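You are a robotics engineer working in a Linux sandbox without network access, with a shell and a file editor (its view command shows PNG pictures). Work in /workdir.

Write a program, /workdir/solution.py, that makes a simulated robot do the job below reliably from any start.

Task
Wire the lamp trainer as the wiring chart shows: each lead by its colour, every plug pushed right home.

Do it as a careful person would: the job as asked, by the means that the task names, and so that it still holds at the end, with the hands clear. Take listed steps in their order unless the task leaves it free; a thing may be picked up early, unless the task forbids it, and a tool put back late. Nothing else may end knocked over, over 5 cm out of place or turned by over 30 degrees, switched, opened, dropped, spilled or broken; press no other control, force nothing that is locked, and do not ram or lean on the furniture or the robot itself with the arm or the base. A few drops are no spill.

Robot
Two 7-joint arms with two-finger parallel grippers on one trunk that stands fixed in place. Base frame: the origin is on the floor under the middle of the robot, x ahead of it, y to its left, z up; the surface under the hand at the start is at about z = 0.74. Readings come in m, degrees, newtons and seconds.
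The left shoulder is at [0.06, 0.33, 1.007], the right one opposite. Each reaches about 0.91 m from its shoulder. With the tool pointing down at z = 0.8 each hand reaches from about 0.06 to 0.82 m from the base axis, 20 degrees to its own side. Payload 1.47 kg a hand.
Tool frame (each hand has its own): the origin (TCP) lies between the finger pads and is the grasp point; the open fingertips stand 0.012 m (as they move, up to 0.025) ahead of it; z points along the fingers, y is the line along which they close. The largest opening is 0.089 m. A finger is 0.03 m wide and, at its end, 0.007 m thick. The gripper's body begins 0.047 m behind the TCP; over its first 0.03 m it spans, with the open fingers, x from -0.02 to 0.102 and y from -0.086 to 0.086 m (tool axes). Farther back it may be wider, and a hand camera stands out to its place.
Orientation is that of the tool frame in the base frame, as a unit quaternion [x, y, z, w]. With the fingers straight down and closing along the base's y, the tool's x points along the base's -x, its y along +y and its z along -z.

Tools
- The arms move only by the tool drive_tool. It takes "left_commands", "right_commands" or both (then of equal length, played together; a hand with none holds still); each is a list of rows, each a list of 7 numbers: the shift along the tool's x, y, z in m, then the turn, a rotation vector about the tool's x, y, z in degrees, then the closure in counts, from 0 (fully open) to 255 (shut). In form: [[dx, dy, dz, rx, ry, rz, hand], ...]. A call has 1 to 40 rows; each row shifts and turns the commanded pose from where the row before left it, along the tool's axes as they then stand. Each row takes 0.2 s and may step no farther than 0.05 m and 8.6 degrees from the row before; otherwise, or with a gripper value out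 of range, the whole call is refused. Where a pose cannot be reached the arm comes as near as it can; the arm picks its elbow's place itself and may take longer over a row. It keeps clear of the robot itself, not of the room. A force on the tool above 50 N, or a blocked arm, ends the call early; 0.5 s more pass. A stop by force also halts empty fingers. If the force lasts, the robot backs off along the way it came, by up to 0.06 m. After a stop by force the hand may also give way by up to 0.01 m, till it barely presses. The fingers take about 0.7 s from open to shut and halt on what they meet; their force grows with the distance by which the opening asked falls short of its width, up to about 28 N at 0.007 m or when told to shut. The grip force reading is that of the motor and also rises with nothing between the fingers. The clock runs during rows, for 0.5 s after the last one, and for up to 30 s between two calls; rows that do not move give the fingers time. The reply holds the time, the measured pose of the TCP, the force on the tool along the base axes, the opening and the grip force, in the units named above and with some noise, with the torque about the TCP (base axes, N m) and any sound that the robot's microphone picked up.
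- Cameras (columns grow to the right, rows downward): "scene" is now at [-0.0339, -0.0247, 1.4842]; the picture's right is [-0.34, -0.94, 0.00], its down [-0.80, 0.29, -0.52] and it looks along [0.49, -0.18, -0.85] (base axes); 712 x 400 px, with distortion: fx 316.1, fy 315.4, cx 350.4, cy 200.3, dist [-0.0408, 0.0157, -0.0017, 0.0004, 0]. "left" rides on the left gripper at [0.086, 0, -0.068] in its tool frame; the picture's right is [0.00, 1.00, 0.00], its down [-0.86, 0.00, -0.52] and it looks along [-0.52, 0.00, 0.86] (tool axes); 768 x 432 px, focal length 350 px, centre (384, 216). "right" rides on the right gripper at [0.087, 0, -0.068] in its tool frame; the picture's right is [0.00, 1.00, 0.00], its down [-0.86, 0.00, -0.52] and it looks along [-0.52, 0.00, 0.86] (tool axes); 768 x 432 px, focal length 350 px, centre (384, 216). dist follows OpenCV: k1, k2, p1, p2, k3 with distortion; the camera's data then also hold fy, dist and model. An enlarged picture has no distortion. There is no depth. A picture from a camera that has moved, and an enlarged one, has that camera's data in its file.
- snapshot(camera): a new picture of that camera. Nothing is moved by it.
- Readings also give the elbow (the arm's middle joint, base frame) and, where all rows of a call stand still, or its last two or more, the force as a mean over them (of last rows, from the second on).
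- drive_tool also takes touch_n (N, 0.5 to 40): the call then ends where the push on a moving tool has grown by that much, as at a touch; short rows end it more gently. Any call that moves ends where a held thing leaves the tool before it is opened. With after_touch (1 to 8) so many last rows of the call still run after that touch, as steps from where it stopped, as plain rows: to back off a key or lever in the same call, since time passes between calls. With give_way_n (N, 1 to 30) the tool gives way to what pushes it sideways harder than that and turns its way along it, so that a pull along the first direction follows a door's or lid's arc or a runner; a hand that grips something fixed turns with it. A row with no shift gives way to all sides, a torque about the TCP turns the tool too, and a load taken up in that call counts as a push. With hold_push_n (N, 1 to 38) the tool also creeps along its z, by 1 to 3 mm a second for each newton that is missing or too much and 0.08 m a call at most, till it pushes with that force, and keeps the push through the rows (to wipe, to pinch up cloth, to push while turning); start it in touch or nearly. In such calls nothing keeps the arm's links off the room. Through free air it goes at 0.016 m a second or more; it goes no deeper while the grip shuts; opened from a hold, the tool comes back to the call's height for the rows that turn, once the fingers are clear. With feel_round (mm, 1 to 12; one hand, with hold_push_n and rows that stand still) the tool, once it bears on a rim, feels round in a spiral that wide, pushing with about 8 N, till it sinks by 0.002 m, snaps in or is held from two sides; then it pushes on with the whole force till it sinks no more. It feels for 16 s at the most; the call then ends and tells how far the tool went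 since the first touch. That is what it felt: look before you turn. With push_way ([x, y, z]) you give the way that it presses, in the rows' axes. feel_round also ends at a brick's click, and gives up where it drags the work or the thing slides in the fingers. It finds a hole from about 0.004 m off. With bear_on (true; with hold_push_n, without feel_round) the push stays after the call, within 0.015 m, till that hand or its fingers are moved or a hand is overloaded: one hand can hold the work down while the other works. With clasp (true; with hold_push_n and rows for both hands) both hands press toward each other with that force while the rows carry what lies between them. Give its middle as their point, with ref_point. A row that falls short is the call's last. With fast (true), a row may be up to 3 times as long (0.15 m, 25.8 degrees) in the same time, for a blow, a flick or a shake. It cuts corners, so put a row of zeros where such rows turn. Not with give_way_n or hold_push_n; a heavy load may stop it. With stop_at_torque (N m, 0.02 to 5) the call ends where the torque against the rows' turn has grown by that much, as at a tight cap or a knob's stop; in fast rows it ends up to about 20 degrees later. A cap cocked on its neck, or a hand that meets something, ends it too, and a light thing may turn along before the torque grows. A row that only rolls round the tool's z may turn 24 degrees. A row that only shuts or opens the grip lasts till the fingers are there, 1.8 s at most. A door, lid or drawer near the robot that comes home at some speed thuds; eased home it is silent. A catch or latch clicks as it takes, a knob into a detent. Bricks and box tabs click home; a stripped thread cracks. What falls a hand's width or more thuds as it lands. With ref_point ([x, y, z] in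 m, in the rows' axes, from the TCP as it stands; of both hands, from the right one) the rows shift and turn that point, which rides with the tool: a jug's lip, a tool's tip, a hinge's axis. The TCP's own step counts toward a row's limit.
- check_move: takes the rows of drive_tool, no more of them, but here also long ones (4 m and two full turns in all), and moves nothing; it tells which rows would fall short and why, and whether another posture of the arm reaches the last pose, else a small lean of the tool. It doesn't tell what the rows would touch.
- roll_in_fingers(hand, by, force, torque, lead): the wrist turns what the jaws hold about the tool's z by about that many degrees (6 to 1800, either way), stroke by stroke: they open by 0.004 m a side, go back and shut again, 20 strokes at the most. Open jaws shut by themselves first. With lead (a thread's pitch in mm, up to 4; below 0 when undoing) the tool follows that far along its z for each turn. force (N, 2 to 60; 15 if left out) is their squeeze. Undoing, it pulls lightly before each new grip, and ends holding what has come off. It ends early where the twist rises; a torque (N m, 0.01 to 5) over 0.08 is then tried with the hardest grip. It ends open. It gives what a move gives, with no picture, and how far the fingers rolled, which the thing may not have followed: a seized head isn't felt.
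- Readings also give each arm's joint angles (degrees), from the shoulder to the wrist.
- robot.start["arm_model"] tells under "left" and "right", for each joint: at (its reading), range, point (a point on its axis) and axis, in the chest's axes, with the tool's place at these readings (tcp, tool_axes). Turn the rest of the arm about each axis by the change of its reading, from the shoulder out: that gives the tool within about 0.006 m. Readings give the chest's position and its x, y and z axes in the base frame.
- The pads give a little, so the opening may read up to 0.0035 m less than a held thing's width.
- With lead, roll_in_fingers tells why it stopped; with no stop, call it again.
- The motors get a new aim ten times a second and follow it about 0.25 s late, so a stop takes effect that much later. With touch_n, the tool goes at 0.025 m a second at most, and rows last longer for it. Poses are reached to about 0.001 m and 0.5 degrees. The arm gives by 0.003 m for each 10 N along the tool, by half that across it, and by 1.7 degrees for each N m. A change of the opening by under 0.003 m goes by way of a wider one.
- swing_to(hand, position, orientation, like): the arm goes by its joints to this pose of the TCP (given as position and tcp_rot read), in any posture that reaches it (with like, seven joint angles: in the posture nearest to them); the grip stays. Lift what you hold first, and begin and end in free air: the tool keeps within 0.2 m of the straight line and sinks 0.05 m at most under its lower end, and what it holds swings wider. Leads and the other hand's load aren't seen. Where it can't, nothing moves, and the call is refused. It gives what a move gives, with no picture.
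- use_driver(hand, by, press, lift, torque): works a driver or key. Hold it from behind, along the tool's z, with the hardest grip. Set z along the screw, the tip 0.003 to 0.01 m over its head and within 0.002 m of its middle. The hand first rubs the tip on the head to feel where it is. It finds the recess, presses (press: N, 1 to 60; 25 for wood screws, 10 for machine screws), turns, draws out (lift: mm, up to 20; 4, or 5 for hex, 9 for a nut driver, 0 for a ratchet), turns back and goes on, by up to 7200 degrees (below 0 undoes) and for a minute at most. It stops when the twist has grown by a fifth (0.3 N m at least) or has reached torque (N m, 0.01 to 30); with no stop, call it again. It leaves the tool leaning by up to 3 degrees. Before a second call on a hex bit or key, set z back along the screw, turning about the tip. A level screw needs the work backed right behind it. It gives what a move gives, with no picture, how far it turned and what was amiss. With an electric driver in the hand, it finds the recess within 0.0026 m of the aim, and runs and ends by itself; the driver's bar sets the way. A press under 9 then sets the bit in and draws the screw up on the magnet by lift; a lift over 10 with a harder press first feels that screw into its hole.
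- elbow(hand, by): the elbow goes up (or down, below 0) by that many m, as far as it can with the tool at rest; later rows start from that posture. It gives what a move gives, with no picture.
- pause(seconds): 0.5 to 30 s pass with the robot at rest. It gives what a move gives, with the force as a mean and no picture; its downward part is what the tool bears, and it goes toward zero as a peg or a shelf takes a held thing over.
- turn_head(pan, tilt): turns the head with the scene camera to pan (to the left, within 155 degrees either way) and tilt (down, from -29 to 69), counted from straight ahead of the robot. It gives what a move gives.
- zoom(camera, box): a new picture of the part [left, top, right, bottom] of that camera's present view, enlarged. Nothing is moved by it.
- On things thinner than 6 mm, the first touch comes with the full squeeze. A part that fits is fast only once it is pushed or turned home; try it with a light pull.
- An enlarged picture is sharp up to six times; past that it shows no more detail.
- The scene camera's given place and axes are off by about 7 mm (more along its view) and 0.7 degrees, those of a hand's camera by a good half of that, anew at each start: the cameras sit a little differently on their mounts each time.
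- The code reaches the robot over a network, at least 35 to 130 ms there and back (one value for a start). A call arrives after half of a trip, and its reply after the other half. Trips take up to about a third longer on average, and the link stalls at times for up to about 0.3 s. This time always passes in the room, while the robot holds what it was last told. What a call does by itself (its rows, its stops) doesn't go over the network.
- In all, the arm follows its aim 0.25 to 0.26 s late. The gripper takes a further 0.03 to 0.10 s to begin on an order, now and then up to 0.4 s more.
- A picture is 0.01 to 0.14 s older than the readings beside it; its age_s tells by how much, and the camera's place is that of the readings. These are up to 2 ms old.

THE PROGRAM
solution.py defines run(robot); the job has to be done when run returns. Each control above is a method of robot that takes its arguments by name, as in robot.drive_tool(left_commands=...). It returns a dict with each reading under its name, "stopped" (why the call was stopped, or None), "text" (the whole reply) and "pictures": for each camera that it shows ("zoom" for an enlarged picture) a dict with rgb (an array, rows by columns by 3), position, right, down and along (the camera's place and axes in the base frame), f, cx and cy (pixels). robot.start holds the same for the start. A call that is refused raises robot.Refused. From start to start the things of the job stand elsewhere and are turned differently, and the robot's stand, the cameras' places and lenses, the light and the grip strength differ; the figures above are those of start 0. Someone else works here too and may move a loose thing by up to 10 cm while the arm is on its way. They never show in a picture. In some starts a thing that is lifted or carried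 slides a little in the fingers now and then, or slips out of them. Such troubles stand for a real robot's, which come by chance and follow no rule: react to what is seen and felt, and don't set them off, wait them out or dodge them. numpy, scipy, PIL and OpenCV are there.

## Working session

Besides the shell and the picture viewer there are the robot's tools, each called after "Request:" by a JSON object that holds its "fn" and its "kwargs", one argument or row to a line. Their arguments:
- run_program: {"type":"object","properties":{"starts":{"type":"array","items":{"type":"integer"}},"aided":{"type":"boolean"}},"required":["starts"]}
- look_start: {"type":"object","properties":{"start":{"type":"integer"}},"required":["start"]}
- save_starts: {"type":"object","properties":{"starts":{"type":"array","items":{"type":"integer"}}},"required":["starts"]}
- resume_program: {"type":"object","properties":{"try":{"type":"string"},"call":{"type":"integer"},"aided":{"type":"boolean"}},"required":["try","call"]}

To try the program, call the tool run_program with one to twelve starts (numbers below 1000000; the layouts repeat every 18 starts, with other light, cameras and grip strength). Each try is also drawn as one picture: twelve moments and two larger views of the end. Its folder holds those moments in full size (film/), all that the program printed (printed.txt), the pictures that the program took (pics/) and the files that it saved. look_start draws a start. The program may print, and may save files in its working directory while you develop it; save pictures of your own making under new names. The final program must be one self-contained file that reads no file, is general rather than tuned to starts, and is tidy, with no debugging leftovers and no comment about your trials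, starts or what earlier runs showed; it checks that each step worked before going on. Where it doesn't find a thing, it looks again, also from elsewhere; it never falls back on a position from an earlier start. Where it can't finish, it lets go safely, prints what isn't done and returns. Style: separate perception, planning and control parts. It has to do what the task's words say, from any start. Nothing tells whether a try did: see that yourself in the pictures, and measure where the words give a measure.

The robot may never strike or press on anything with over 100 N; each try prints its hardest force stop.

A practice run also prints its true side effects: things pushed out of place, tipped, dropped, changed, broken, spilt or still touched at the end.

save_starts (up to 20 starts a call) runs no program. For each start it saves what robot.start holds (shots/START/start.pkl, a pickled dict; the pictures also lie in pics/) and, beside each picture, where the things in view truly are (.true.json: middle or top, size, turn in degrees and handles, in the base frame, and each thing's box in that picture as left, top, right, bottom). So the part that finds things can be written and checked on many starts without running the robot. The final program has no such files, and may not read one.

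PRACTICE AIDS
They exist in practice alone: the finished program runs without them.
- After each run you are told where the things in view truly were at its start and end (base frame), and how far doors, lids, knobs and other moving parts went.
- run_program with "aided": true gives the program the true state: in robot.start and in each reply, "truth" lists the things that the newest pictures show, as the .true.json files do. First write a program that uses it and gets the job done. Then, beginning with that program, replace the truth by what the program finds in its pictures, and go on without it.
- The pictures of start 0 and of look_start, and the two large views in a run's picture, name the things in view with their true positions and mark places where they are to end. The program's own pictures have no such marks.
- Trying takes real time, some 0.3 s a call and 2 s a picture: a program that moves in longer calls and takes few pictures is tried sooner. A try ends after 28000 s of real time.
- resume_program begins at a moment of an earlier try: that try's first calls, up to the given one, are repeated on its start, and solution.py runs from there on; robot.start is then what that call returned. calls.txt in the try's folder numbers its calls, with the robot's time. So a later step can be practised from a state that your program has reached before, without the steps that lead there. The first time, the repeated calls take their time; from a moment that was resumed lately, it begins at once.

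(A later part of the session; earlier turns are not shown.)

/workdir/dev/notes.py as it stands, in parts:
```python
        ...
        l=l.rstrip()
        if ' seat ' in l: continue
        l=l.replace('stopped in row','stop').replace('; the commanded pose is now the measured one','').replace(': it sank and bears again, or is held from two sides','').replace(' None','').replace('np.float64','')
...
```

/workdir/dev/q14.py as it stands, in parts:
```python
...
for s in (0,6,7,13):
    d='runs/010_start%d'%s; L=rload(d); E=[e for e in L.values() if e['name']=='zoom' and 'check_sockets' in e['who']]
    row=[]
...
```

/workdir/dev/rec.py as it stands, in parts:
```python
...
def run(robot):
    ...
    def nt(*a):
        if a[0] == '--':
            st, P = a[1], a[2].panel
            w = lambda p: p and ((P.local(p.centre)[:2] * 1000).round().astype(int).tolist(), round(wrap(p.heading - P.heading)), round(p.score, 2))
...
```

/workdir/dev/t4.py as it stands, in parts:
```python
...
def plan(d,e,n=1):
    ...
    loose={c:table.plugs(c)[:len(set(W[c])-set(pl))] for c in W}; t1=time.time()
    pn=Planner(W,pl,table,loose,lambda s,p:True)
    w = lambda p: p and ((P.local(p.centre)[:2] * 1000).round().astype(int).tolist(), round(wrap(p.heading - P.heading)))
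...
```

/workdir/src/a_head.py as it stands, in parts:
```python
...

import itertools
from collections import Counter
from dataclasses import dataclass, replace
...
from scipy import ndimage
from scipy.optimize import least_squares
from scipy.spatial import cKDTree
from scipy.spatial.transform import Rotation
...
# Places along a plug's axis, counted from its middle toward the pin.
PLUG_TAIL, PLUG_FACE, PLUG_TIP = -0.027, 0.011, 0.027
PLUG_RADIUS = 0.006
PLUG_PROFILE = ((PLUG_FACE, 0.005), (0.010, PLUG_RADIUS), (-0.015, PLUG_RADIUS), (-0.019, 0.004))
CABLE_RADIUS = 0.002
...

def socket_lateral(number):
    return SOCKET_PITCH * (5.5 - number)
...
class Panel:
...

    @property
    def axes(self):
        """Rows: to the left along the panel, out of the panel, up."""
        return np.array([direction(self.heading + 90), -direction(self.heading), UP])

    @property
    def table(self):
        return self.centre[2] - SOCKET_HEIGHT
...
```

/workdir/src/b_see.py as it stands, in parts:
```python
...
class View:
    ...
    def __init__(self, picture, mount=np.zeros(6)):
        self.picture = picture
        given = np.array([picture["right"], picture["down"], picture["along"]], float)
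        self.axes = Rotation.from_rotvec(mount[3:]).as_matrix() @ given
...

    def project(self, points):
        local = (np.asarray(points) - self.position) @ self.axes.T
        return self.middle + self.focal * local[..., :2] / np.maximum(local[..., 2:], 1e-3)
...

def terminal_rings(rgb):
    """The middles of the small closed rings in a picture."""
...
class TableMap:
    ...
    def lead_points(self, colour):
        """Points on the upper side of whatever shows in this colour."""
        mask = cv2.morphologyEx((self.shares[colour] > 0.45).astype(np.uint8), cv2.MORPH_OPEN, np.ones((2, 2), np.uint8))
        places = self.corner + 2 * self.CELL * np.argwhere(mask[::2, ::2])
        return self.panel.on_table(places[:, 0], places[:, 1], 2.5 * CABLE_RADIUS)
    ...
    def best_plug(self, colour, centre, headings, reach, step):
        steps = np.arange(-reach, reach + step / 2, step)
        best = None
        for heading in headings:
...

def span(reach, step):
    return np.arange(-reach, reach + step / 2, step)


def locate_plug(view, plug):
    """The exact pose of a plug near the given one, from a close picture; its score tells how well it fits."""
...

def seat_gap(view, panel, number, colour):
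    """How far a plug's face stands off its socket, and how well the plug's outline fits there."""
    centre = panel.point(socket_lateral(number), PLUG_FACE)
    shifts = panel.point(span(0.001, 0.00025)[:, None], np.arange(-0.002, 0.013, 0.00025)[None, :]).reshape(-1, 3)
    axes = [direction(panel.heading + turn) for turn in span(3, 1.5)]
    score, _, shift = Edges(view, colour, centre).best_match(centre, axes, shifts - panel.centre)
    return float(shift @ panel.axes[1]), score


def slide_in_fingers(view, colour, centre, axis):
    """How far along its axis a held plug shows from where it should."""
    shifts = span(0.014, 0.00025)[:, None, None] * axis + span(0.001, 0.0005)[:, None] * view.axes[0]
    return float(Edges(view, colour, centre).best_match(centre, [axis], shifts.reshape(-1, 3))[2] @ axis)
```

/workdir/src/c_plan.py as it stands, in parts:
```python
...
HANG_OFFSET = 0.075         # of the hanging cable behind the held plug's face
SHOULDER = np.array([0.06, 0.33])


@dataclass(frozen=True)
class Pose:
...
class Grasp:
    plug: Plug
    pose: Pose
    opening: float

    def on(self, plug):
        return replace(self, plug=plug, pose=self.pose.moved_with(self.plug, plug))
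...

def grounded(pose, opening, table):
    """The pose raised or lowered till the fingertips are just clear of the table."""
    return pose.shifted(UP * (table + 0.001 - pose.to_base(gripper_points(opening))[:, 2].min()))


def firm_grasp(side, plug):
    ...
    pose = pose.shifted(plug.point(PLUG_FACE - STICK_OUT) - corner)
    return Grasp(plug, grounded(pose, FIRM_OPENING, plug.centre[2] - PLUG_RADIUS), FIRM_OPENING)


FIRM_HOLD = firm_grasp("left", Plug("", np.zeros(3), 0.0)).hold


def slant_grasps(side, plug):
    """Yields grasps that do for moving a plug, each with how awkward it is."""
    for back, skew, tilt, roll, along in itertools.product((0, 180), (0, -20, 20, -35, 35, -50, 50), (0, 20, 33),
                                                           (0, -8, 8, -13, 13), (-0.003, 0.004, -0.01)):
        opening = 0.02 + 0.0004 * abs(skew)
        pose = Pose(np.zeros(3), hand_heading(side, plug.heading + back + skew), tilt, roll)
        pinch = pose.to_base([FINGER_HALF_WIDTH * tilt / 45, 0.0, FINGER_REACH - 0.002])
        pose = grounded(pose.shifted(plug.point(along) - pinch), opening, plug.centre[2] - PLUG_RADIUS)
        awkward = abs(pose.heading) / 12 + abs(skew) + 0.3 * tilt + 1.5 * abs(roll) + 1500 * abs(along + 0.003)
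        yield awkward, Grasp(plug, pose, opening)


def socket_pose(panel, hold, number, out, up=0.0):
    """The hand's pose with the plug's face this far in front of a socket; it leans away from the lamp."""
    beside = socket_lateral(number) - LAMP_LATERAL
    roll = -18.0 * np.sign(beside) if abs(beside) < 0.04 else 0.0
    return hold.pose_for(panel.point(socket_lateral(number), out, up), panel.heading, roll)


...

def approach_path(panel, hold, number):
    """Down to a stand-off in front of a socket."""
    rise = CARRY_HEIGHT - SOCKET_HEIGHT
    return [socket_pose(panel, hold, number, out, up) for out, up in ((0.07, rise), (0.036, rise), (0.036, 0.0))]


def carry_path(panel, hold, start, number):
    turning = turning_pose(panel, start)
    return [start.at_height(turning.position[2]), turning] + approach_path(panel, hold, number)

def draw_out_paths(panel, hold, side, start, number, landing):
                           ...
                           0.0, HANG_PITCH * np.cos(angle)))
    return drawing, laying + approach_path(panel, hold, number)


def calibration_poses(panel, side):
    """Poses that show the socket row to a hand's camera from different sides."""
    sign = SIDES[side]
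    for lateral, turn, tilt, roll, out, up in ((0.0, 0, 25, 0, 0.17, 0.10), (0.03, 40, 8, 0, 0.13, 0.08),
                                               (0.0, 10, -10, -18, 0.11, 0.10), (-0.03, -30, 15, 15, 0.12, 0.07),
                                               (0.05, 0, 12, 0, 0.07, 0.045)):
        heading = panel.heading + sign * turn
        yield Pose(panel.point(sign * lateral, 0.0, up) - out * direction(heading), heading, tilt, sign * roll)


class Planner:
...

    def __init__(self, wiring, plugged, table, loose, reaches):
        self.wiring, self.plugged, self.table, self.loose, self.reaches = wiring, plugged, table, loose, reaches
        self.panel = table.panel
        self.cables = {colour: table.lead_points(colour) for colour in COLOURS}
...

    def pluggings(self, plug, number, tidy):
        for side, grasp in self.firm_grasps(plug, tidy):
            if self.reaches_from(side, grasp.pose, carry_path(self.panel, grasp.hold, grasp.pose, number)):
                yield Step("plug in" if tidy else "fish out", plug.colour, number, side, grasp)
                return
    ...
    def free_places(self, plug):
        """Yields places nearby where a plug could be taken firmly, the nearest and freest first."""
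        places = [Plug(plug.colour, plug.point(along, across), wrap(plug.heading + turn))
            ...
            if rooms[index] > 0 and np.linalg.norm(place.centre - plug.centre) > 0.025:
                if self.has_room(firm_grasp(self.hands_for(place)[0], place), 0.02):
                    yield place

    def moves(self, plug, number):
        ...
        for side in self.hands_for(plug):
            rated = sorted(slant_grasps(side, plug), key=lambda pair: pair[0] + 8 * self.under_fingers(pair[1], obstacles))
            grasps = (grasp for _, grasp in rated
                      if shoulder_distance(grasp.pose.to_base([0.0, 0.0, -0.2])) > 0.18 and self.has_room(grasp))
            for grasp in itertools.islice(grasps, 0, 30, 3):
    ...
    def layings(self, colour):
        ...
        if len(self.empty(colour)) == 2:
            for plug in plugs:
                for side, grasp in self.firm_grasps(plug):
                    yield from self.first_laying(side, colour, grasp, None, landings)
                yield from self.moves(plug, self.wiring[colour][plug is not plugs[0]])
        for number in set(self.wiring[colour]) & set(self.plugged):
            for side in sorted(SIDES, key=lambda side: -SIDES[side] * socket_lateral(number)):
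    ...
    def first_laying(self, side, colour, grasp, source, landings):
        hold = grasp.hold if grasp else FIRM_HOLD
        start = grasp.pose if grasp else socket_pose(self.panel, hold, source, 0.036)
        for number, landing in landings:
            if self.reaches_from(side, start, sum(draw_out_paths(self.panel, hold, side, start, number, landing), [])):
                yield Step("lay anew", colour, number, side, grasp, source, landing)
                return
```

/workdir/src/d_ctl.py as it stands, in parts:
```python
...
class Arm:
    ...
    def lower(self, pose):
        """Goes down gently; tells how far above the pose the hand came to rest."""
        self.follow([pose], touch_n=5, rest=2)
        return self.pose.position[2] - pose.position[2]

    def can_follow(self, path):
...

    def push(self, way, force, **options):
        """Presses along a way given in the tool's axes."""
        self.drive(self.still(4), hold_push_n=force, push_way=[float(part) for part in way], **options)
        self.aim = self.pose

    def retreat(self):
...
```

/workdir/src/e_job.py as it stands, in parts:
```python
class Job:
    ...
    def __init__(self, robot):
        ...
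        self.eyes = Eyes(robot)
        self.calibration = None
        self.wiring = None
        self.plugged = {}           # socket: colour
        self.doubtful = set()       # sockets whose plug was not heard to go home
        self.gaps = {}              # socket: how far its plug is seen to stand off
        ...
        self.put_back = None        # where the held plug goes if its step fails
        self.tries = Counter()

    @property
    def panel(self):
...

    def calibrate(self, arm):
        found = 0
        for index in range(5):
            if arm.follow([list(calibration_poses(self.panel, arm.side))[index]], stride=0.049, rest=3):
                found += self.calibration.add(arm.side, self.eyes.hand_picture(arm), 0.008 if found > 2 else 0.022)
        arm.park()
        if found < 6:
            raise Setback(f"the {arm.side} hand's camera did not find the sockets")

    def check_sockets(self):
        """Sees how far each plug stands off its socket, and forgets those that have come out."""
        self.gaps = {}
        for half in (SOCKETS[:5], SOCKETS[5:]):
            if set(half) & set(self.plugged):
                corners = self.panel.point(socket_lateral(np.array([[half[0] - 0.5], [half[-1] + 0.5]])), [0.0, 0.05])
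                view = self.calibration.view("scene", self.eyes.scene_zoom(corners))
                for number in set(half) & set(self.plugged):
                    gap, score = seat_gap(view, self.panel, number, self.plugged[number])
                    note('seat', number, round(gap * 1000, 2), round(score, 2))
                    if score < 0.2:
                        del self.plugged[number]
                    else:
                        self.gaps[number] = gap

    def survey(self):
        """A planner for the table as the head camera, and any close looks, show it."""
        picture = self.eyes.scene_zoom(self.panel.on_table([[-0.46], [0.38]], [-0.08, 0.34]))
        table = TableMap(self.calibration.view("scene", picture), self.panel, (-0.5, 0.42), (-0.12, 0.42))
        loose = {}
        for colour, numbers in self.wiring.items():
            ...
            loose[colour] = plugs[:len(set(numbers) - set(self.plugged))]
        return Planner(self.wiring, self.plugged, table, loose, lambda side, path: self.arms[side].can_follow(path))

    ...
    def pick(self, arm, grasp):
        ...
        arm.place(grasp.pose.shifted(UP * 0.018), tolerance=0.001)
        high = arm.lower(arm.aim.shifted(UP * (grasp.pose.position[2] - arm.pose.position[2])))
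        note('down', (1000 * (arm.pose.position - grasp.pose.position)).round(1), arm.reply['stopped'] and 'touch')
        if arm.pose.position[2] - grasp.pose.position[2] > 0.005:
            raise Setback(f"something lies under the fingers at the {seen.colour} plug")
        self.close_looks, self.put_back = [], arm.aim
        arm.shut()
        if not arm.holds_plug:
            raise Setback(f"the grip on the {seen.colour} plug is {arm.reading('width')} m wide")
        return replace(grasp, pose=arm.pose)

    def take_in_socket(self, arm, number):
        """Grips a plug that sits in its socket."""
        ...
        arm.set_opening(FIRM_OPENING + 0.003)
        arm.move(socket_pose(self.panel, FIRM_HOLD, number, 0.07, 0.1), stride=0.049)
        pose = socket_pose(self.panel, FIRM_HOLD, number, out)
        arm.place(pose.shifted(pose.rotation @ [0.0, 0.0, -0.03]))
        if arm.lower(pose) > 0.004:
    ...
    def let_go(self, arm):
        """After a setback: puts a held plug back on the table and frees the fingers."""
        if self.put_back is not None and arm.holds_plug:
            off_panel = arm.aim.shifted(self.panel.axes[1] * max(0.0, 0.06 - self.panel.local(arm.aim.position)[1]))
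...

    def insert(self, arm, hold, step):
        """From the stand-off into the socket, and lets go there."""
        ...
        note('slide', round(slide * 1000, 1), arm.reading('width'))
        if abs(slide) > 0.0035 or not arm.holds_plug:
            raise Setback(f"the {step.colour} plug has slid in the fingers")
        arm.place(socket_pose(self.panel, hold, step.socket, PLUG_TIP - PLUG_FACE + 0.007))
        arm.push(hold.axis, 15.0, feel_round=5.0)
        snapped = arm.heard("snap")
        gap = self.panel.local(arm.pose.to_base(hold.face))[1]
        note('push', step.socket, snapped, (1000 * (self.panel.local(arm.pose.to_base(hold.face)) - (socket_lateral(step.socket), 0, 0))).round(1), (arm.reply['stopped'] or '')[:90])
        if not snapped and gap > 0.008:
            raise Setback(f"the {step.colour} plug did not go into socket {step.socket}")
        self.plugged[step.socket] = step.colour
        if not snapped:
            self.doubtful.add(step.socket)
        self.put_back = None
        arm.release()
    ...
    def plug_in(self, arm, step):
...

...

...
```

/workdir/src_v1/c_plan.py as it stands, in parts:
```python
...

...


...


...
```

View /workdir/tmp/q14.png

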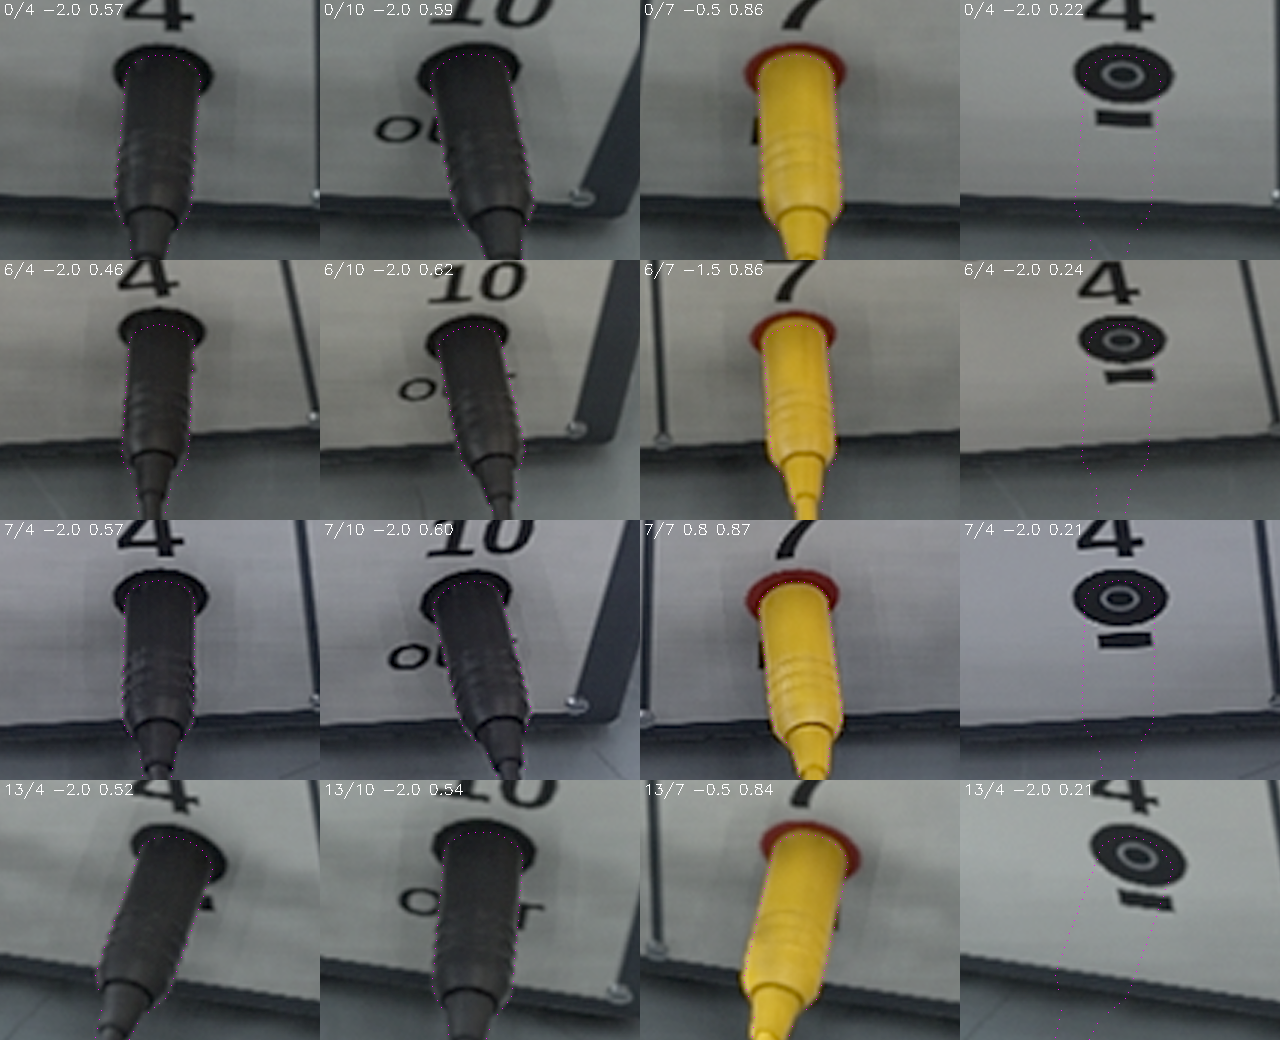

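```bash
cd /workdir && cat > dev/q15.py <<'E'
from an import *
import sys
W={1:'red',3:'red',2:'yellow',7:'yellow',4:'black',10:'black',5:'blue',8:'blue',6:'green',9:'green'}
def seam_gap(view,panel,number):
    gaps=np.arange(-0.003,0.012,0.00025)
    a=np.radians(np.linspace(-50,50,11))
    best=[]
    for lat in span(0.003,0.0005):
        pts=panel.point(socket_lateral(number)+lat+0.004*np.sin(a)[None,:],gaps[:,None]+0.030,0.004*np.cos(a)[None,:])
        g=np.log(view.sample(pts).max(axis=2)+8).mean(axis=1)
        best.append(ndimage.gaussian_filter1d(g,2,order=2,mode='nearest'))
    best=np.array(best).max(0)
    return gaps[np.argmax(best)],best.max()
for d in sorted(glob.glob('runs/010_*')):
    L=rload(d); R={}
    for e in L.values():
        if e['name']=='zoom' and 'check_sockets' in e['who']:
            v=view(d,e); P=panel(e)
            half=SOCKETS[:5] if v.shows(P.socket(2),5) else SOCKETS[5:]
            for n in half:
                if n in e['plugged']: R.setdefault(n,[]).append(seam_gap(v,P,n))
    print(d[-7:],' '.join('%d:%.1f..%.1f/%.0f'%(n,1000*min(r[0] for r in R[n]),1000*max(r[0] for r in R[n]),1000*min(r[1] for r in R[n])) for n in sorted(R)))
E
./py dev/q15.py
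```

```text
_start0 1:-1.0..-1.0/28 2:-1.0..-0.7/29 3:-1.2..-0.7/29 4:-0.7..-0.7/60 5:-1.0..-0.5/30 6:-1.0..-0.7/40 7:-1.2..-0.7/21 8:-0.7..-0.5/30 9:-1.0..-0.7/46 10:-1.0..-1.0/72
_start1 1:-1.5..-1.2/51 2:-1.2..-1.0/42 3:-1.5..-1.5/47 4:-1.2..-0.7/82 5:-1.5..-1.0/41 6:-1.5..7.3/54 7:-1.5..-1.2/36 8:-1.5..-1.0/37 9:-1.5..-1.2/45 10:-1.2..-1.0/88
start10 1:-1.0..-1.0/25 2:-1.0..-0.7/20 3:-1.0..-1.0/21 4:-1.0..-0.5/47 5:-1.0..-0.7/18 6:-0.7..-0.7/29 7:-0.7..-0.5/20 8:-1.0..-0.7/27 9:-0.7..-0.5/24 10:-1.0..-0.7/66
start11 1:-1.0..-1.0/31 2:-1.0..-0.7/33 3:-0.5..6.0/30 4:-1.0..-0.7/54 5:-1.2..-0.7/25 6:-1.0..-0.7/44 7:-1.0..-0.7/30 8:-1.0..-0.5/31 9:-1.0..-0.7/52 10:-1.0..-0.7/71
start13 1:-1.5..-1.5/31 2:-1.5..-1.2/26 3:-1.5..-1.2/27 4:-1.5..-1.2/59 5:-1.5..-1.0/25 6:-1.2..-1.2/35 7:-1.5..-1.0/28 8:-1.2..-1.0/24 9:-1.5..-1.2/40 10:-1.2..-1.0/66
start14 1:-1.2..-1.2/36 2:-1.2..-0.7/29 3:-0.7..-0.7/32 4:-1.2..-0.7/66 5:-1.2..-0.7/27 6:-1.2..-1.0/36 7:-1.2..-1.0/31 8:-1.0..-0.7/30 9:-1.0..-1.0/40 10:-1.0..-1.0/64
_start4 1:-1.0..8.8/36 2:-1.2..-0.7/31 3:-1.2..-1.2/37 4:-1.0..-1.0/89 5:-1.2..-1.0/35 6:-1.2..-0.7/54 7:-1.2..-1.0/42 8:-1.2..-1.0/31 9:-1.0..-1.0/41 10:-1.2..-1.0/88
_start5 1:-1.2..-1.2/48 2:-1.0..-0.7/34 3:-1.2..-1.2/45 4:-1.0..-0.7/89 5:-1.2..-0.7/42 6:-1.2..-0.7/59 7:-1.0..-0.7/37 8:-1.2..-0.7/38 9:-1.2..-0.7/52 10:-1.0..-0.7/84
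_start6 1:-3.0..-3.0/13 2:-3.0..-1.0/12 3:-2.8..-1.0/12 4:-2.5..-0.7/44 5:-2.0..-0.7/24 6:-1.7..-0.5/38 7:-1.7..-0.7/28 8:-1.2..-0.7/23 9:-1.2..-0.7/37 10:-1.0..-0.7/66
_start7 1:-1.0..-1.0/47 2:-1.2..-1.0/34 3:-1.0..-1.0/34 4:-1.2..-0.7/72 5:-1.0..-1.0/41 6:-1.0..-0.7/59 7:0.3..0.8/49 8:-1.0..-1.0/34 9:-1.2..-1.0/51 10:-1.2..-0.7/83
_start8 1:-1.0..-0.7/38 2:-1.0..-0.7/38 3:-1.0..-1.0/39 4:-0.7..-0.5/77 5:-1.2..-0.7/29 6:-1.2..-1.0/44 7:-1.2..-1.0/36 8:-1.2..-1.0/37 9:-1.2..-1.0/48 10:-1.0..-1.0/72
_start9 1:-1.5..-1.5/32 2:-1.5..-1.2/19 3:-1.2..-1.2/23 4:-1.2..-1.0/53 5:-1.5..-1.0/22 6:-1.2..-1.0/33 7:-1.5..-1.2/28 8:-1.5..-1.0/25 9:-1.5..-1.2/36 10:-1.5..-1.2/62
```

```bash
cd /workdir && cp -r src src_v2 && cat > tmp/ed1.py <<'E'
import re
def sub(f,*pairs):
    s=open(f).read()
    for a,b in pairs:
        assert s.count(a)==1,(f,s.count(a),a)
        s=s.replace(a,b)
    open(f,'w').write(s)

sub('src/a_head.py',
("from scipy.optimize import least_squares\n","from scipy.optimize import least_squares\n"),
("PLUG_TAIL, PLUG_FACE, PLUG_TIP = -0.027, 0.011, 0.027\nPLUG_RADIUS = 0.006\n",
 "PLUG_TAIL, PLUG_SEAM, PLUG_FACE, PLUG_TIP = -0.027, -0.018, 0.011, 0.027\nPLUG_RADIUS = 0.006\nNECK_RADIUS = 0.004\nPIN_RADIUS = 0.002\n"),
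("(-0.019, 0.004))","(-0.019, NECK_RADIUS))"),
("def socket_lateral(number):","def span(reach, step):\n    return np.arange(-reach, reach + step / 2, step)\n\n\ndef socket_lateral(number):"),
)

sub('src/b_see.py',
("def span(reach, step):\n    return np.arange(-reach, reach + step / 2, step)\n\n\n",""),
("def terminal_rings(rgb):",'''class Tracker:
    """Follows the trainer, should it be shifted, by the print on its front."""

    SEARCHES = ((6.0, 0.12, 0.006, span(24, 2)), (1.5, 0.008, 0.001, span(2, 0.4)), (1.5, 0.001, 0.0002, span(0.4, 0.05)))

    def __init__(self, view, panel):
        self.prints = {blur: self.fronts(self.detail(view, blur), panel)[0] for blur in (6.0, 1.5)}

    @staticmethod
    def detail(view, blur):
        light = np.log(view.rgb.mean(axis=2, dtype=np.float32) + 10)
        return view.showing(cv2.GaussianBlur(light, (0, 0), blur) - cv2.GaussianBlur(light, (0, 0), 3 * blur))

    @staticmethod
    def fronts(view, panel, shifts=np.zeros((1, 3))):
        """For each shift of the panel, the strip above its sockets as a unit vector."""
        strip = panel.point(span(0.25, 0.005)[:, None], 0.0, 0.045 + span(0.03, 0.005)[None, :]).reshape(-1, 3)
        return unit(view.sample(strip + shifts[:, None]) + 1e-6)

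    def in_place(self, view, panel):
        return self.fronts(self.detail(view, 1.5), panel)[0] @ self.prints[1.5] > 0.96

    def follow(self, view, panel):
        """The panel where this view shows it; the given one unless another fits well."""
        if self.in_place(view, panel):
            return panel
        found = panel
        for blur, reach, step, turns in self.SEARCHES:
            detail = self.detail(view, blur)
            shifts = found.point(span(reach, step)[:, None], span(reach, step)[None, :]).reshape(-1, 3) - found.centre
            fits = np.array([self.fronts(detail, Panel(found.centre, found.heading + turn), shifts) @ self.prints[blur]
                             for turn in turns])
            turn, shift = np.unravel_index(np.argmax(fits), fits.shape)
            found = Panel(found.centre + shifts[shift], found.heading + turns[turn])
        return found if fits.max() > 0.7 else panel


def terminal_rings(rgb):'''),
('''    def project(self, points):
        local''','''    def showing(self, image):
        """The same view of another image."""
        view = copy.copy(self)
        view.rgb = image
        return view

    def project(self, points):
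        local'''),
("        self.picture = picture\n",""),
('''        """Points on the upper side of whatever shows in this colour."""
        mask = cv2.morphologyEx((self.shares[colour] > 0.45).astype(np.uint8), cv2.MORPH_OPEN, np.ones((2, 2), np.uint8))
''','''        """Points on the upper side of whatever shows in this colour; small dark specks are shadows."""
        mask = cv2.morphologyEx((self.shares[colour] > 0.45).astype(np.uint8), cv2.MORPH_OPEN, np.ones((2, 2), np.uint8))
        if colour == "black":
            labels, _ = ndimage.label(cv2.dilate(mask, round_kernel(15)))
            mask = mask * (np.bincount(labels.ravel(), mask.ravel()) > 90)[labels]
'''),
('''def seat_gap(view, panel, number, colour):
    """How far a plug's face stands off its socket, and how well the plug's outline fits there."""
    centre = panel.point(socket_lateral(number), PLUG_FACE)
    shifts = panel.point(span(0.001, 0.00025)[:, None], np.arange(-0.002, 0.013, 0.00025)[None, :]).reshape(-1, 3)
    axes = [direction(panel.heading + turn) for turn in span(3, 1.5)]
    score, _, shift = Edges(view, colour, centre).best_match(centre, axes, shifts - panel.centre)
    return float(shift @ panel.axes[1]), score
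''','''def seat_gap(view, panel, number, colour):
    """How far the plug in a socket stands off it, by the dark seam at its neck; None if there is no such plug."""
    gaps = np.arange(-0.003, 0.013, 0.00025)
    centre = panel.point(socket_lateral(number), PLUG_FACE)
    shifts = panel.point(span(0.002, 0.0005)[:, None], gaps[None, ::2]).reshape(-1, 3) - panel.centre
    axes = [direction(panel.heading + turn) for turn in span(6, 1.5)]
    score = Edges(view, colour, centre).best_match(centre, axes, shifts)[0]
    note('score', number, round(score, 2))
    if score < 0.36:
        return None
    arc = np.radians(span(50, 10))
    darkness = []
    for lateral in socket_lateral(number) + span(0.003, 0.0005):
        seams = panel.point(lateral + NECK_RADIUS * np.sin(arc), gaps[:, None] + PLUG_FACE - PLUG_SEAM, NECK_RADIUS * np.cos(arc))
        light = np.log(view.sample(seams).max(axis=2) + 8).mean(axis=1)
        darkness.append(ndimage.gaussian_filter1d(light, 2, order=2, mode="nearest"))
    return float(gaps[np.argmax(np.max(darkness, axis=0))])
'''),
("        steps = np.arange(-reach, reach + step / 2, step)\n","        steps = span(reach, step)\n"),
)
sub('src/a_head.py',("import itertools\n","import copy\nimport itertools\n"))

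sub('src/c_plan.py',
('''    plug: Plug
    pose: Pose
    opening: float
''','''    plug: Plug
    pose: Pose
    opening: float
    width: float = 2 * PLUG_RADIUS
'''),
('''    @property
    def hold(self):
''','''    @property
    def style(self):
        return self.plug.colour, self.pose.tilt, self.pose.roll, self.opening

    @property
    def hold(self):
'''),
('''def grounded(pose, opening, table):
    """The pose raised or lowered till the fingertips are just clear of the table."""
    return pose.shifted(UP * (table + 0.001 - pose.to_base(gripper_points(opening))[:, 2].min()))
''','''def grounded(pose, opening, plug, gap):
    """The pose raised or lowered till the fingertips are this far above the table under a plug."""
    return pose.shifted(UP * (plug.centre[2] - PLUG_RADIUS + gap - pose.to_base(gripper_points(opening))[:, 2].min()))
'''),
("grounded(pose, FIRM_OPENING, plug.centre[2] - PLUG_RADIUS), FIRM_OPENING)","grounded(pose, FIRM_OPENING, plug, 0.001), FIRM_OPENING)"),
('''FIRM_HOLD = firm_grasp("left", Plug("", np.zeros(3), 0.0)).hold
''','''FIRM_HOLD = firm_grasp("left", Plug("", np.zeros(3), 0.0)).hold
DEEP_HOLD = Hold(np.array([-0.0225, 0.0, 0.0245]), FIRM_TILT + 7.0)     # takes in a plug that droops in its socket
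'''),
('''        opening = 0.02 + 0.0004 * abs(skew)
        pose = Pose(np.zeros(3), hand_heading(side, plug.heading + back + skew), tilt, roll)
        pinch = pose.to_base([FINGER_HALF_WIDTH * tilt / 45, 0.0, FINGER_REACH - 0.002])
        pose = grounded(pose.shifted(plug.point(along) - pinch), opening, plug.centre[2] - PLUG_RADIUS)
        awkward = abs(pose.heading) / 12 + abs(skew) + 0.3 * tilt + 1.5 * abs(roll) + 1500 * abs(along + 0.003)
        yield awkward, Grasp(plug, pose, opening)
''','''        by_pin = along > PLUG_FACE
        width = 2 * (PIN_RADIUS if by_pin else PLUG_RADIUS)
        opening = width + 0.008 + 0.0004 * abs(skew)
        bite = PLUG_RADIUS - (opening / 2 + FINGER_THICKNESS) * np.sin(np.radians(abs(roll)))
        if bite < 0.002 + 0.00002 * tilt or (by_pin and (skew or tilt)):
            continue
        pose = Pose(np.zeros(3), hand_heading(side, plug.heading + back + skew), tilt, roll)
        pinch = pose.to_base([FINGER_HALF_WIDTH * tilt / 45, 0.0, FINGER_REACH - 0.002])
        pose = grounded(pose.shifted(plug.point(along) - pinch), opening, plug, 0.0 if roll else 0.001)
        awkward = abs(pose.heading) / 12 + abs(skew) + 0.3 * tilt + 2.5 * abs(roll) + 1500 * abs(along + 0.003)
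        yield awkward, Grasp(plug, pose, opening, width)
'''),
("(0, -8, 8, -13, 13), (-0.003, 0.004, -0.01)):","(0, -8, 8, -13, 13), (-0.003, 0.004, -0.01, 0.029)):"),
('''"""Yields grasps that do for moving a plug, each with how awkward it is."""''','''"""Yields grasps that do for moving a plug, by its body or its pin, each with how awkward it is."""'''),
('''def socket_pose(panel, hold, number, out, up=0.0):
    """The hand's pose with the plug's face this far in front of a socket; it leans away from the lamp."""
    beside = socket_lateral(number) - LAMP_LATERAL
    roll = -18.0 * np.sign(beside) if abs(beside) < 0.04 else 0.0
    return hold.pose_for(panel.point(socket_lateral(number), out, up), panel.heading, roll)
''','''def socket_roll(side, number):
    """The hand leans away from the lamp, and toward its own side where it reaches far across."""
    beside = socket_lateral(number) - LAMP_LATERAL
    if abs(beside) < 0.04:
        return -18.0 * np.sign(beside)
    return -18.0 * SIDES[side] if abs(beside) > 0.11 and SIDES[side] * socket_lateral(number) < -0.1 else 0.0


def socket_pose(panel, hold, side, number, out, up=0.0):
    """The hand's pose with the plug's face this far in front of a socket."""
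    return hold.pose_for(panel.point(socket_lateral(number), out, up), panel.heading, socket_roll(side, number))


def rocking_path(panel, hold, start):
    """Rocks a plug about its face, up and down and to both sides, never leaning the gripper nearer to the panel."""
    face = start.to_base(hold.face) + UP * 0.001
    swings = ((9.0, 0.0), (4.0, 5.0), (4.0, -5.0), (FIRM_TILT - hold.tilt, 0.0), (0.0, 0.0))
    return [hold.pose_for(face, panel.heading + turn, start.roll, pitch) for pitch, turn in swings]
'''),
('''def approach_path(panel, hold, number):''','''def approach_path(panel, hold, side, number):'''),
("[socket_pose(panel, hold, number, out, up) for out","[socket_pose(panel, hold, side, number, out, up) for out"),
("def carry_path(panel, hold, start, number):","def carry_path(panel, hold, side, start, number):"),
("turning] + approach_path(panel, hold, number)","turning] + approach_path(panel, hold, side, number)"),
("laying + approach_path(panel, hold, number)","laying + approach_path(panel, hold, side, number)"),
('''    def __init__(self, wiring, plugged, table, loose, reaches):
        self.wiring, self.plugged, self.table, self.loose, self.reaches = wiring, plugged, table, loose, reaches
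''','''    def __init__(self, wiring, plugged, table, loose, failed_styles, reaches):
        self.wiring, self.plugged, self.table, self.loose = wiring, plugged, table, loose
        self.failed_styles, self.reaches = failed_styles, reaches
'''),
('''    def pluggings(self, plug, number, tidy):
        for side, grasp in self.firm_grasps(plug, tidy):
            if self.reaches_from(side, grasp.pose, carry_path(self.panel, grasp.hold, grasp.pose, number)):
''','''    def beyond(self, hold, side, number):
        """A pose past a socket: an arm that reaches it is not stretched out when it pushes the plug home."""
        return socket_pose(self.panel, hold, side, number, -0.025, 0.02)

    def pluggings(self, plug, number, tidy):
        for side, grasp in self.firm_grasps(plug, tidy):
            path = carry_path(self.panel, grasp.hold, side, grasp.pose, number)
            if self.reaches_from(side, grasp.pose, path + [self.beyond(grasp.hold, side, number)]):
'''),
('''        """Yields places nearby where a plug could be taken firmly, the nearest and freest first."""''',
 '''        """Yields places nearby where a plug could be taken firmly, even if its cable turns it back; the best first."""'''),
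('''                if self.has_room(firm_grasp(self.hands_for(place)[0], place), 0.02):
                    yield place
''','''                sprung = replace(place, heading=plug.heading + wrap(place.heading - plug.heading) / 4)
                if all(self.has_room(firm_grasp(self.hands_for(lie)[0], lie), 0.015) for lie in (place, sprung)):
                    yield place
'''),
('''            rated = sorted(slant_grasps(side, plug), key=lambda pair: pair[0] + 8 * self.under_fingers(pair[1], obstacles))
            grasps = (grasp for _, grasp in rated
''','''            rated = [(awkward + 8 * self.under_fingers(grasp, obstacles) + 60 * self.failed_styles[grasp.style], grasp)
                     for awkward, grasp in slant_grasps(side, plug)]
            grasps = (grasp for _, grasp in sorted(rated, key=lambda pair: pair[0])
'''),
('''            for plug in plugs:
                for side, grasp in self.firm_grasps(plug):
                    yield from self.first_laying(side, colour, grasp, None, landings)
                yield from self.moves(plug, self.wiring[colour][plug is not plugs[0]])
''','''            for plug, number in zip(plugs, self.wiring[colour]):
                grasps = list(self.firm_grasps(plug))
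                for side, grasp in grasps:
                    yield from self.first_laying(side, colour, grasp, None, landings)
                if not grasps:
                    yield from self.moves(plug, number)
            for plug, number in zip(plugs, self.wiring[colour]):
                yield from self.moves(plug, number)
'''),
("socket_pose(self.panel, hold, source, 0.036)","socket_pose(self.panel, hold, side, source, 0.036)"),
('''            if self.reaches_from(side, start, sum(draw_out_paths(self.panel, hold, side, start, number, landing), [])):
''','''            drawing, laying = draw_out_paths(self.panel, hold, side, start, number, landing)
            if self.reaches_from(side, start, drawing + laying + [self.beyond(hold, side, number)]):
'''),
)

sub('src/d_ctl.py',
('''    @property
    def holds_plug(self):
        return self.grip == SHUT and 0.008 < self.reading("width") < 0.0145
''','''    def holds(self, width=2 * PLUG_RADIUS):
        return self.grip == SHUT and abs(self.reading("width") - width) < 0.003

    @property
    def is_empty(self):
        return self.grip != SHUT or self.reading("width") < 0.001
'''),
('''        self.follow([pose], touch_n=5, rest=2)
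        return self.pose.position[2] - pose.position[2]
''','''        aim = self.aim.shifted(pose.position - self.pose.position)
        for _ in range(2):
            self.follow([replace(pose, position=aim.position)], touch_n=5, rest=2)
            above = self.pose.position[2] - pose.position[2]
            if self.reply["stopped"] or above < 0.001:
                break
            aim = self.aim.shifted(-UP * above)
        return above
'''),
('''    def push(self, way, force, **options):
        """Presses along a way given in the tool's axes."""
        self.drive(self.still(4), hold_push_n=force, push_way=[float(part) for part in way], **options)
        self.aim = self.pose
''','''    def push(self, way, force, path=(), **options):
        """Presses along a way given in the tool's axes while it goes through the poses; tells whether a plug snapped in."""
        rows = self.still(2) + self.rows(path, 0.01, 1.6) + self.still(2)
        self.drive(rows, hold_push_n=force, push_way=[float(part) for part in way], **options)
        self.aim = self.pose
        return self.heard("snap")
'''),
)

sub('src/e_job.py',
('''        self.calibration = None
        self.wiring = None
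''','''        self.calibration = None
        self.tracker = None
        self.wiring = None
'''),
("        self.tries = Counter()\n","        self.tries = Counter()\n        self.failed_styles = Counter()\n"),
('''    def calibrate(self, arm):
        found = 0
        for index in range(5):
            if arm.follow([list(calibration_poses(self.panel, arm.side))[index]], stride=0.049, rest=3):
                found += self.calibration.add(arm.side, self.eyes.hand_picture(arm), 0.008 if found > 2 else 0.022)
        arm.park()
        if found < 6:
            raise Setback(f"the {arm.side} hand's camera did not find the sockets")
''','''    def calibrate(self, arm):
        """Shows the sockets to a hand's camera; tells whether it saw enough of them."""
        found = 0
        for stance in CALIBRATION_STANCES:
            if arm.follow([calibration_pose(self.panel, arm.side, *stance)], stride=0.049, rest=3):
                found += self.calibration.add(arm.side, self.eyes.hand_picture(arm), 0.008 if found > 2 else 0.022)
        arm.park()
        return found >= 6

    def table_picture(self):
        return self.eyes.scene_zoom(self.panel.on_table([[-0.46], [0.38]], [-0.1, 0.34]))

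    def measure_trainer(self):
        """Finds the trainer and measures its place with all cameras; it must not move meanwhile."""
        for _ in range(3):
            self.find_trainer()
            before = self.table_picture()
            if all(self.calibrate(arm) for arm in self.arms.values()):
                self.tracker = Tracker(self.calibration.view("scene", before), self.panel)
                if self.tracker.in_place(self.calibration.view("scene", self.table_picture()), self.panel):
                    return
            print("Setback: the cameras do not agree on the trainer's place.")
        raise Setback("the trainer's place could not be measured")
'''),
('''                    gap, score = seat_gap(view, self.panel, number, self.plugged[number])
                    note('seat', number, round(gap * 1000, 2), round(score, 2))
                    if score < 0.2:
                        del self.plugged[number]
''','''                    gap = seat_gap(view, self.panel, number, self.plugged[number])
                    note('seat', number, gap and round(gap * 1000, 2))
                    if gap is None:
                        del self.plugged[number]
                        self.doubtful.discard(number)
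'''),
('''        picture = self.eyes.scene_zoom(self.panel.on_table([[-0.46], [0.38]], [-0.08, 0.34]))
        table = TableMap(self.calibration.view("scene", picture), self.panel, (-0.5, 0.42), (-0.12, 0.42))
''','''        view = self.calibration.view("scene", self.table_picture())
        note('track', self, view)
        self.calibration.panel = self.tracker.follow(view, self.panel)
        self.check_sockets()
        table = TableMap(view, self.panel, (-0.5, 0.42), (-0.12, 0.42))
'''),
('''        return Planner(self.wiring, self.plugged, table, loose, lambda side, path: self.arms[side].can_follow(path))''',
 '''        return Planner(self.wiring, self.plugged, table, loose, self.failed_styles,
                       lambda side, path: self.arms[side].can_follow(path))'''),
('''        high = arm.lower(arm.aim.shifted(UP * (grasp.pose.position[2] - arm.pose.position[2])))
        note('down', (1000 * (arm.pose.position - grasp.pose.position)).round(1), arm.reply['stopped'] and 'touch')
        if arm.pose.position[2] - grasp.pose.position[2] > 0.005:
            raise Setback(f"something lies under the fingers at the {seen.colour} plug")
''','''        if arm.lower(grasp.pose) > 0.0035:
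            raise Setback(f"something lies under the fingers at the {seen.colour} plug")
        note('down', (1000 * (arm.pose.position - grasp.pose.position)).round(1), arm.reply['stopped'] and 'touch')
'''),
('''        if not arm.holds_plug:
            raise Setback(f"the grip on''','''        if not arm.holds(grasp.width):
            raise Setback(f"the grip on'''),
("def take_in_socket(self, arm, number):","def take_in_socket(self, arm, hold, number):"),
('''        arm.move(socket_pose(self.panel, FIRM_HOLD, number, 0.07, 0.1), stride=0.049)
        pose = socket_pose(self.panel, FIRM_HOLD, number, out)
''','''        arm.move(socket_pose(self.panel, hold, arm.side, number, 0.07, 0.1), stride=0.049)
        pose = socket_pose(self.panel, hold, arm.side, number, out)
'''),
('''        if not arm.holds_plug:
            raise Setback(f"no plug was''','''        if not arm.holds():
            raise Setback(f"no plug was'''),
("if self.put_back is not None and arm.holds_plug:","if self.put_back is not None and not arm.is_empty:"),
("or not arm.holds_plug:","or not arm.holds():"),
('''        arm.place(socket_pose(self.panel, hold, step.socket, PLUG_TIP - PLUG_FACE + 0.007))
        arm.push(hold.axis, 15.0, feel_round=5.0)
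        snapped = arm.heard("snap")
        gap = self.panel.local(arm.pose.to_base(hold.face))[1]
''','''        arm.place(socket_pose(self.panel, hold, arm.side, step.socket, PLUG_TIP - PLUG_FACE + 0.007))
        snapped = arm.push(hold.axis, 15.0, feel_round=5.0)
'''),
('''        if not snapped and gap > 0.008:
            raise Setback(f"the {step.colour} plug did not go into socket {step.socket}")
        self.plugged[step.socket] = step.colour
        if not snapped:
            self.doubtful.add(step.socket)
''','''        if not snapped and self.stand_off(arm, hold) < 0.011:
            snapped = self.rock_home(arm, hold)
        if not snapped and self.stand_off(arm, hold) > 0.007:
            raise Setback(f"the {step.colour} plug did not go into socket {step.socket}")
        self.plugged[step.socket] = step.colour
        if not snapped:
            self.doubtful.add(step.socket)
'''),
('''    def insert(self, arm, hold, step):''','''    def stand_off(self, arm, hold):
        return self.panel.local(arm.pose.to_base(hold.face))[1]

    def rock_home(self, arm, hold):
        """Works in a plug that sits askew in its socket, and eases the push off again."""
        snapped = arm.push(hold.axis, 13.0, rocking_path(self.panel, hold, arm.aim))
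        note('rock', snapped, round(1000 * self.stand_off(arm, hold), 1), arm.reading('force'), arm.reading('width'), arm.reply['stopped'])
        return arm.push(hold.axis, 1.0) or snapped

    def insert(self, arm, hold, step):'''),
("carry_path(self.panel, hold, arm.aim, step.socket)","carry_path(self.panel, hold, arm.side, arm.aim, step.socket)"),
("self.take_in_socket(arm, step.source)","self.take_in_socket(arm, hold, step.source)"),
("        peek(self, 'hang')\n",""),
('''        self.take_in_socket(arm, step.socket)
        arm.push(FIRM_HOLD.axis, 20.0)
        note('press', step.socket, arm.heard('snap'), (1000 * (self.panel.local(arm.pose.to_base(FIRM_HOLD.face)) - (socket_lateral(step.socket), 0, 0))).round(1))
''','''        self.take_in_socket(arm, DEEP_HOLD, step.socket)
        self.rock_home(arm, DEEP_HOLD)
'''),
("self.gaps.get(number, 0.0) > 0.0015]","self.gaps.get(number, 0.0) > 0.0009]"),
('''        presses = [Step("press home", self.plugged[number], number, "left" if socket_lateral(number) > 0 else "right")
                   for number in self.not_home()]
        planner = self.survey()
''','''        planner = self.survey()
        presses = [Step("press home", self.plugged[number], number, "left" if socket_lateral(number) > 0 else "right")
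                   for number in self.not_home()]
'''),
('''        self.find_trainer()
        self.find_wiring()
        for arm in self.arms.values():
            self.calibrate(arm)
''','''        self.measure_trainer()
        self.find_wiring()
'''),
('''                self.let_go(arm)
            arm.park()
            self.check_sockets()
''','''                if step.grasp is not None:
                    self.failed_styles[step.grasp.style] += 1
                self.let_go(arm)
            arm.park()
'''),
)
sub('src/c_plan.py',
('''def calibration_poses(panel, side):
    """Poses that show the socket row to a hand's camera from different sides."""
    sign = SIDES[side]
    for lateral, turn, tilt, roll, out, up in ((0.0, 0, 25, 0, 0.17, 0.10), (0.03, 40, 8, 0, 0.13, 0.08),
                                               (0.0, 10, -10, -18, 0.11, 0.10), (-0.03, -30, 15, 15, 0.12, 0.07),
                                               (0.05, 0, 12, 0, 0.07, 0.045)):
        heading = panel.heading + sign * turn
        yield Pose(panel.point(sign * lateral, 0.0, up) - out * direction(heading), heading, tilt, sign * roll)
''','''def calibration_pose(panel, side, lateral, out, up, turn, tilt, roll):
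    """A pose that shows the socket row to a hand's camera."""
    sign = SIDES[side]
    heading = panel.heading + sign * turn
    return Pose(panel.point(sign * lateral, 0.0, up) - out * direction(heading), heading, tilt, sign * roll)
'''),
("SHOULDER = np.array([0.06, 0.33])\n",'''SHOULDER = np.array([0.06, 0.33])
CALIBRATION_STANCES = ((0.0, 0.17, 0.10, 0, 25, 0), (0.03, 0.13, 0.08, 40, 8, 0), (0.0, 0.11, 0.10, 10, -10, -18),
                       (-0.03, 0.12, 0.07, -30, 15, 15), (0.05, 0.07, 0.045, 0, 12, 0))
'''))
sub('dev/rec.py',
("        if a[0] == '--':\n","""        if a[0] == 'track':
            j, v = a[1], a[2]; new = j.tracker.follow(v, j.panel)
            fit = j.tracker.fronts(j.tracker.detail(v, 1.5), j.panel)[0] @ j.tracker.prints[1.5]
            a = ('track' if new is not j.panel else 'seat', round(float(fit), 3), (1000 * j.panel.local(new.centre)).round(1), round(new.heading - j.panel.heading, 2))
        if a[0] == '--':
"""))
sub('dev/notes.py',("if ' seat ' in l: continue","if ' seat ' in l or ' score ' in l: continue"))
sub('dev/t4.py',("loose,lambda","loose,Counter(),lambda"))
E
python3 tmp/ed1.py && ./py dev/build.py && ./py - <<'E'
from an import *
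import time
print(FIRM_HOLD)
for h in (FIRM_HOLD,DEEP_HOLD):
    p=h.pose_for(np.zeros(3),0.0); print((1000*p.to_base([[-0.015,0,FINGER_REACH],[0.015,0,FINGER_REACH]])).round(1))
rng=np.random.default_rng(0)
for s in (0,6,8,9,11):
    d='runs/010_start%d'%s; E=surveys(d); P=panel(E[0]); T=Tracker(view(d,E[0]),P)
    print(s,[round(float(T.fronts(T.detail(view(d,e),1.5),P)[0]@T.prints[1.5]),3) for e in E])
    v=view(d,E[-1])
    for k in range(4):
        Q=Panel(P.point(*rng.uniform(-1,1,2)*(0.001,0.01,0.07,0.07)[k]),P.heading+rng.uniform(-1,1)*(0,1,10,20)[k]); t=time.time()
        R=T.follow(v,Q); print('   ',(1000*P.local(Q.centre)).round(1),round(Q.heading-P.heading,1),'->',(1000*P.local(R.centre)).round(1),round(R.heading-P.heading,2),round(time.time()-t,1))
E
```

```text
Hold(face=array([-0.0196,  0.    ,  0.0276]), tilt=12.0)
[[ -5.    0.    1.2]
 [-34.3   0.   -5. ]]
[[ -6.8   0.   -3.3]
 [-35.2   0.  -13.1]]
0 [1.0, 0.999, 0.999, 0.999, 0.998, 0.997, 0.997, 0.997, 0.997, 0.997, 0.997, 0.996, 0.996]
    [ 0.3 -0.5  0. ] 0.0 -> [ 0.3 -0.5  0. ] 0.0 0.0
    [-9.7  6.3  0. ] 0.8 -> [-0.  -0.1  0. ] -0.02 5.4
    [14.9 32.1  0. ] 0.9 -> [-0.1 -0.2  0. ] 0.02 5.2
    [60.9 44.2  0. ] -19.9 -> [-0.  -0.2  0. ] 0.01 5.7
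6 [1.0, 0.999, 0.999, 0.999, 0.998, 0.998, 0.998, 0.998, 0.997, 0.997, 0.997, 0.996, 0.921]
    [ 0.7 -0.9  0. ] 0.0 -> [ 0.3 -1.5  0. ] -0.25 4.7
    [-6.5  7.3  0. ] 0.1 -> [ 0.1 -1.5  0. ] -0.22 5.0
    [-28.  -10.8   0. ] -9.4 -> [ 0.2 -1.5  0. ] -0.23 4.6
    [-52.6  23.9   0. ] 5.9 -> [ 0.2 -1.4  0. ] -0.26 5.2
8 [1.0, 0.999, 0.999, 0.999, 0.999, 0.998, 0.996, 0.996, 0.996, 0.996, 0.996, 0.995, 0.995, 0.995, 0.995, 0.994]
    [ 0.2 -0.2  0. ] 0.0 -> [ 0.2 -0.2  0. ] 0.0 0.0
    [9.6 3.7 0. ] 0.3 -> [ 0.  -0.1  0. ] 0.0 4.8
    [ 26.4 -15.6   0. ] -7.3 -> [-0.1 -0.   0. ] -0.05 5.5
    [31.   3.5  0. ] -7.6 -> [ 0.1 -0.   0. ] -0.04 5.4
9 [1.0, 0.999, 0.999, 0.999, 0.999, 0.998, 0.998, 0.998, 0.998, 0.998, 0.997, 0.997, 0.997, 0.997, 0.997]
    [-0.   0.8  0. ] 0.0 -> [-0.   0.8  0. ] 0.0 0.0
    [-2.8  1.4  0. ] -0.4 -> [-0.1  0.   0. ] -0.01 6.0
    [ 13.2 -22.7   0. ] -2.2 -> [-0.1 -0.1  0. ] 0.03 6.0
    [ 54.6 -38.2   0. ] 4.9 -> [0.  0.1 0. ] -0.02 5.8
11 [1.0, 0.999, 0.998, 0.999, 0.998, 0.998, 0.998, 0.998, 0.998, 0.998, 0.997, 0.997, 0.998, 0.997, 0.997, 0.997, 0.997, 0.997]
    [-0.8  0.7  0. ] 0.0 -> [-0.8  0.7  0. ] 0.0 0.0
    [-5.2  7.5  0. ] -0.9 -> [0.1 0.1 0. ] -0.03 5.7
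    [-22.9 -49.    0. ] -1.0 -> [-0.1  0.1  0. ] 0.01 6.1
    [ 41.5 -37.7   0. ] -17.9 -> [-0.   0.1  0. ] -0.02 6.5
```

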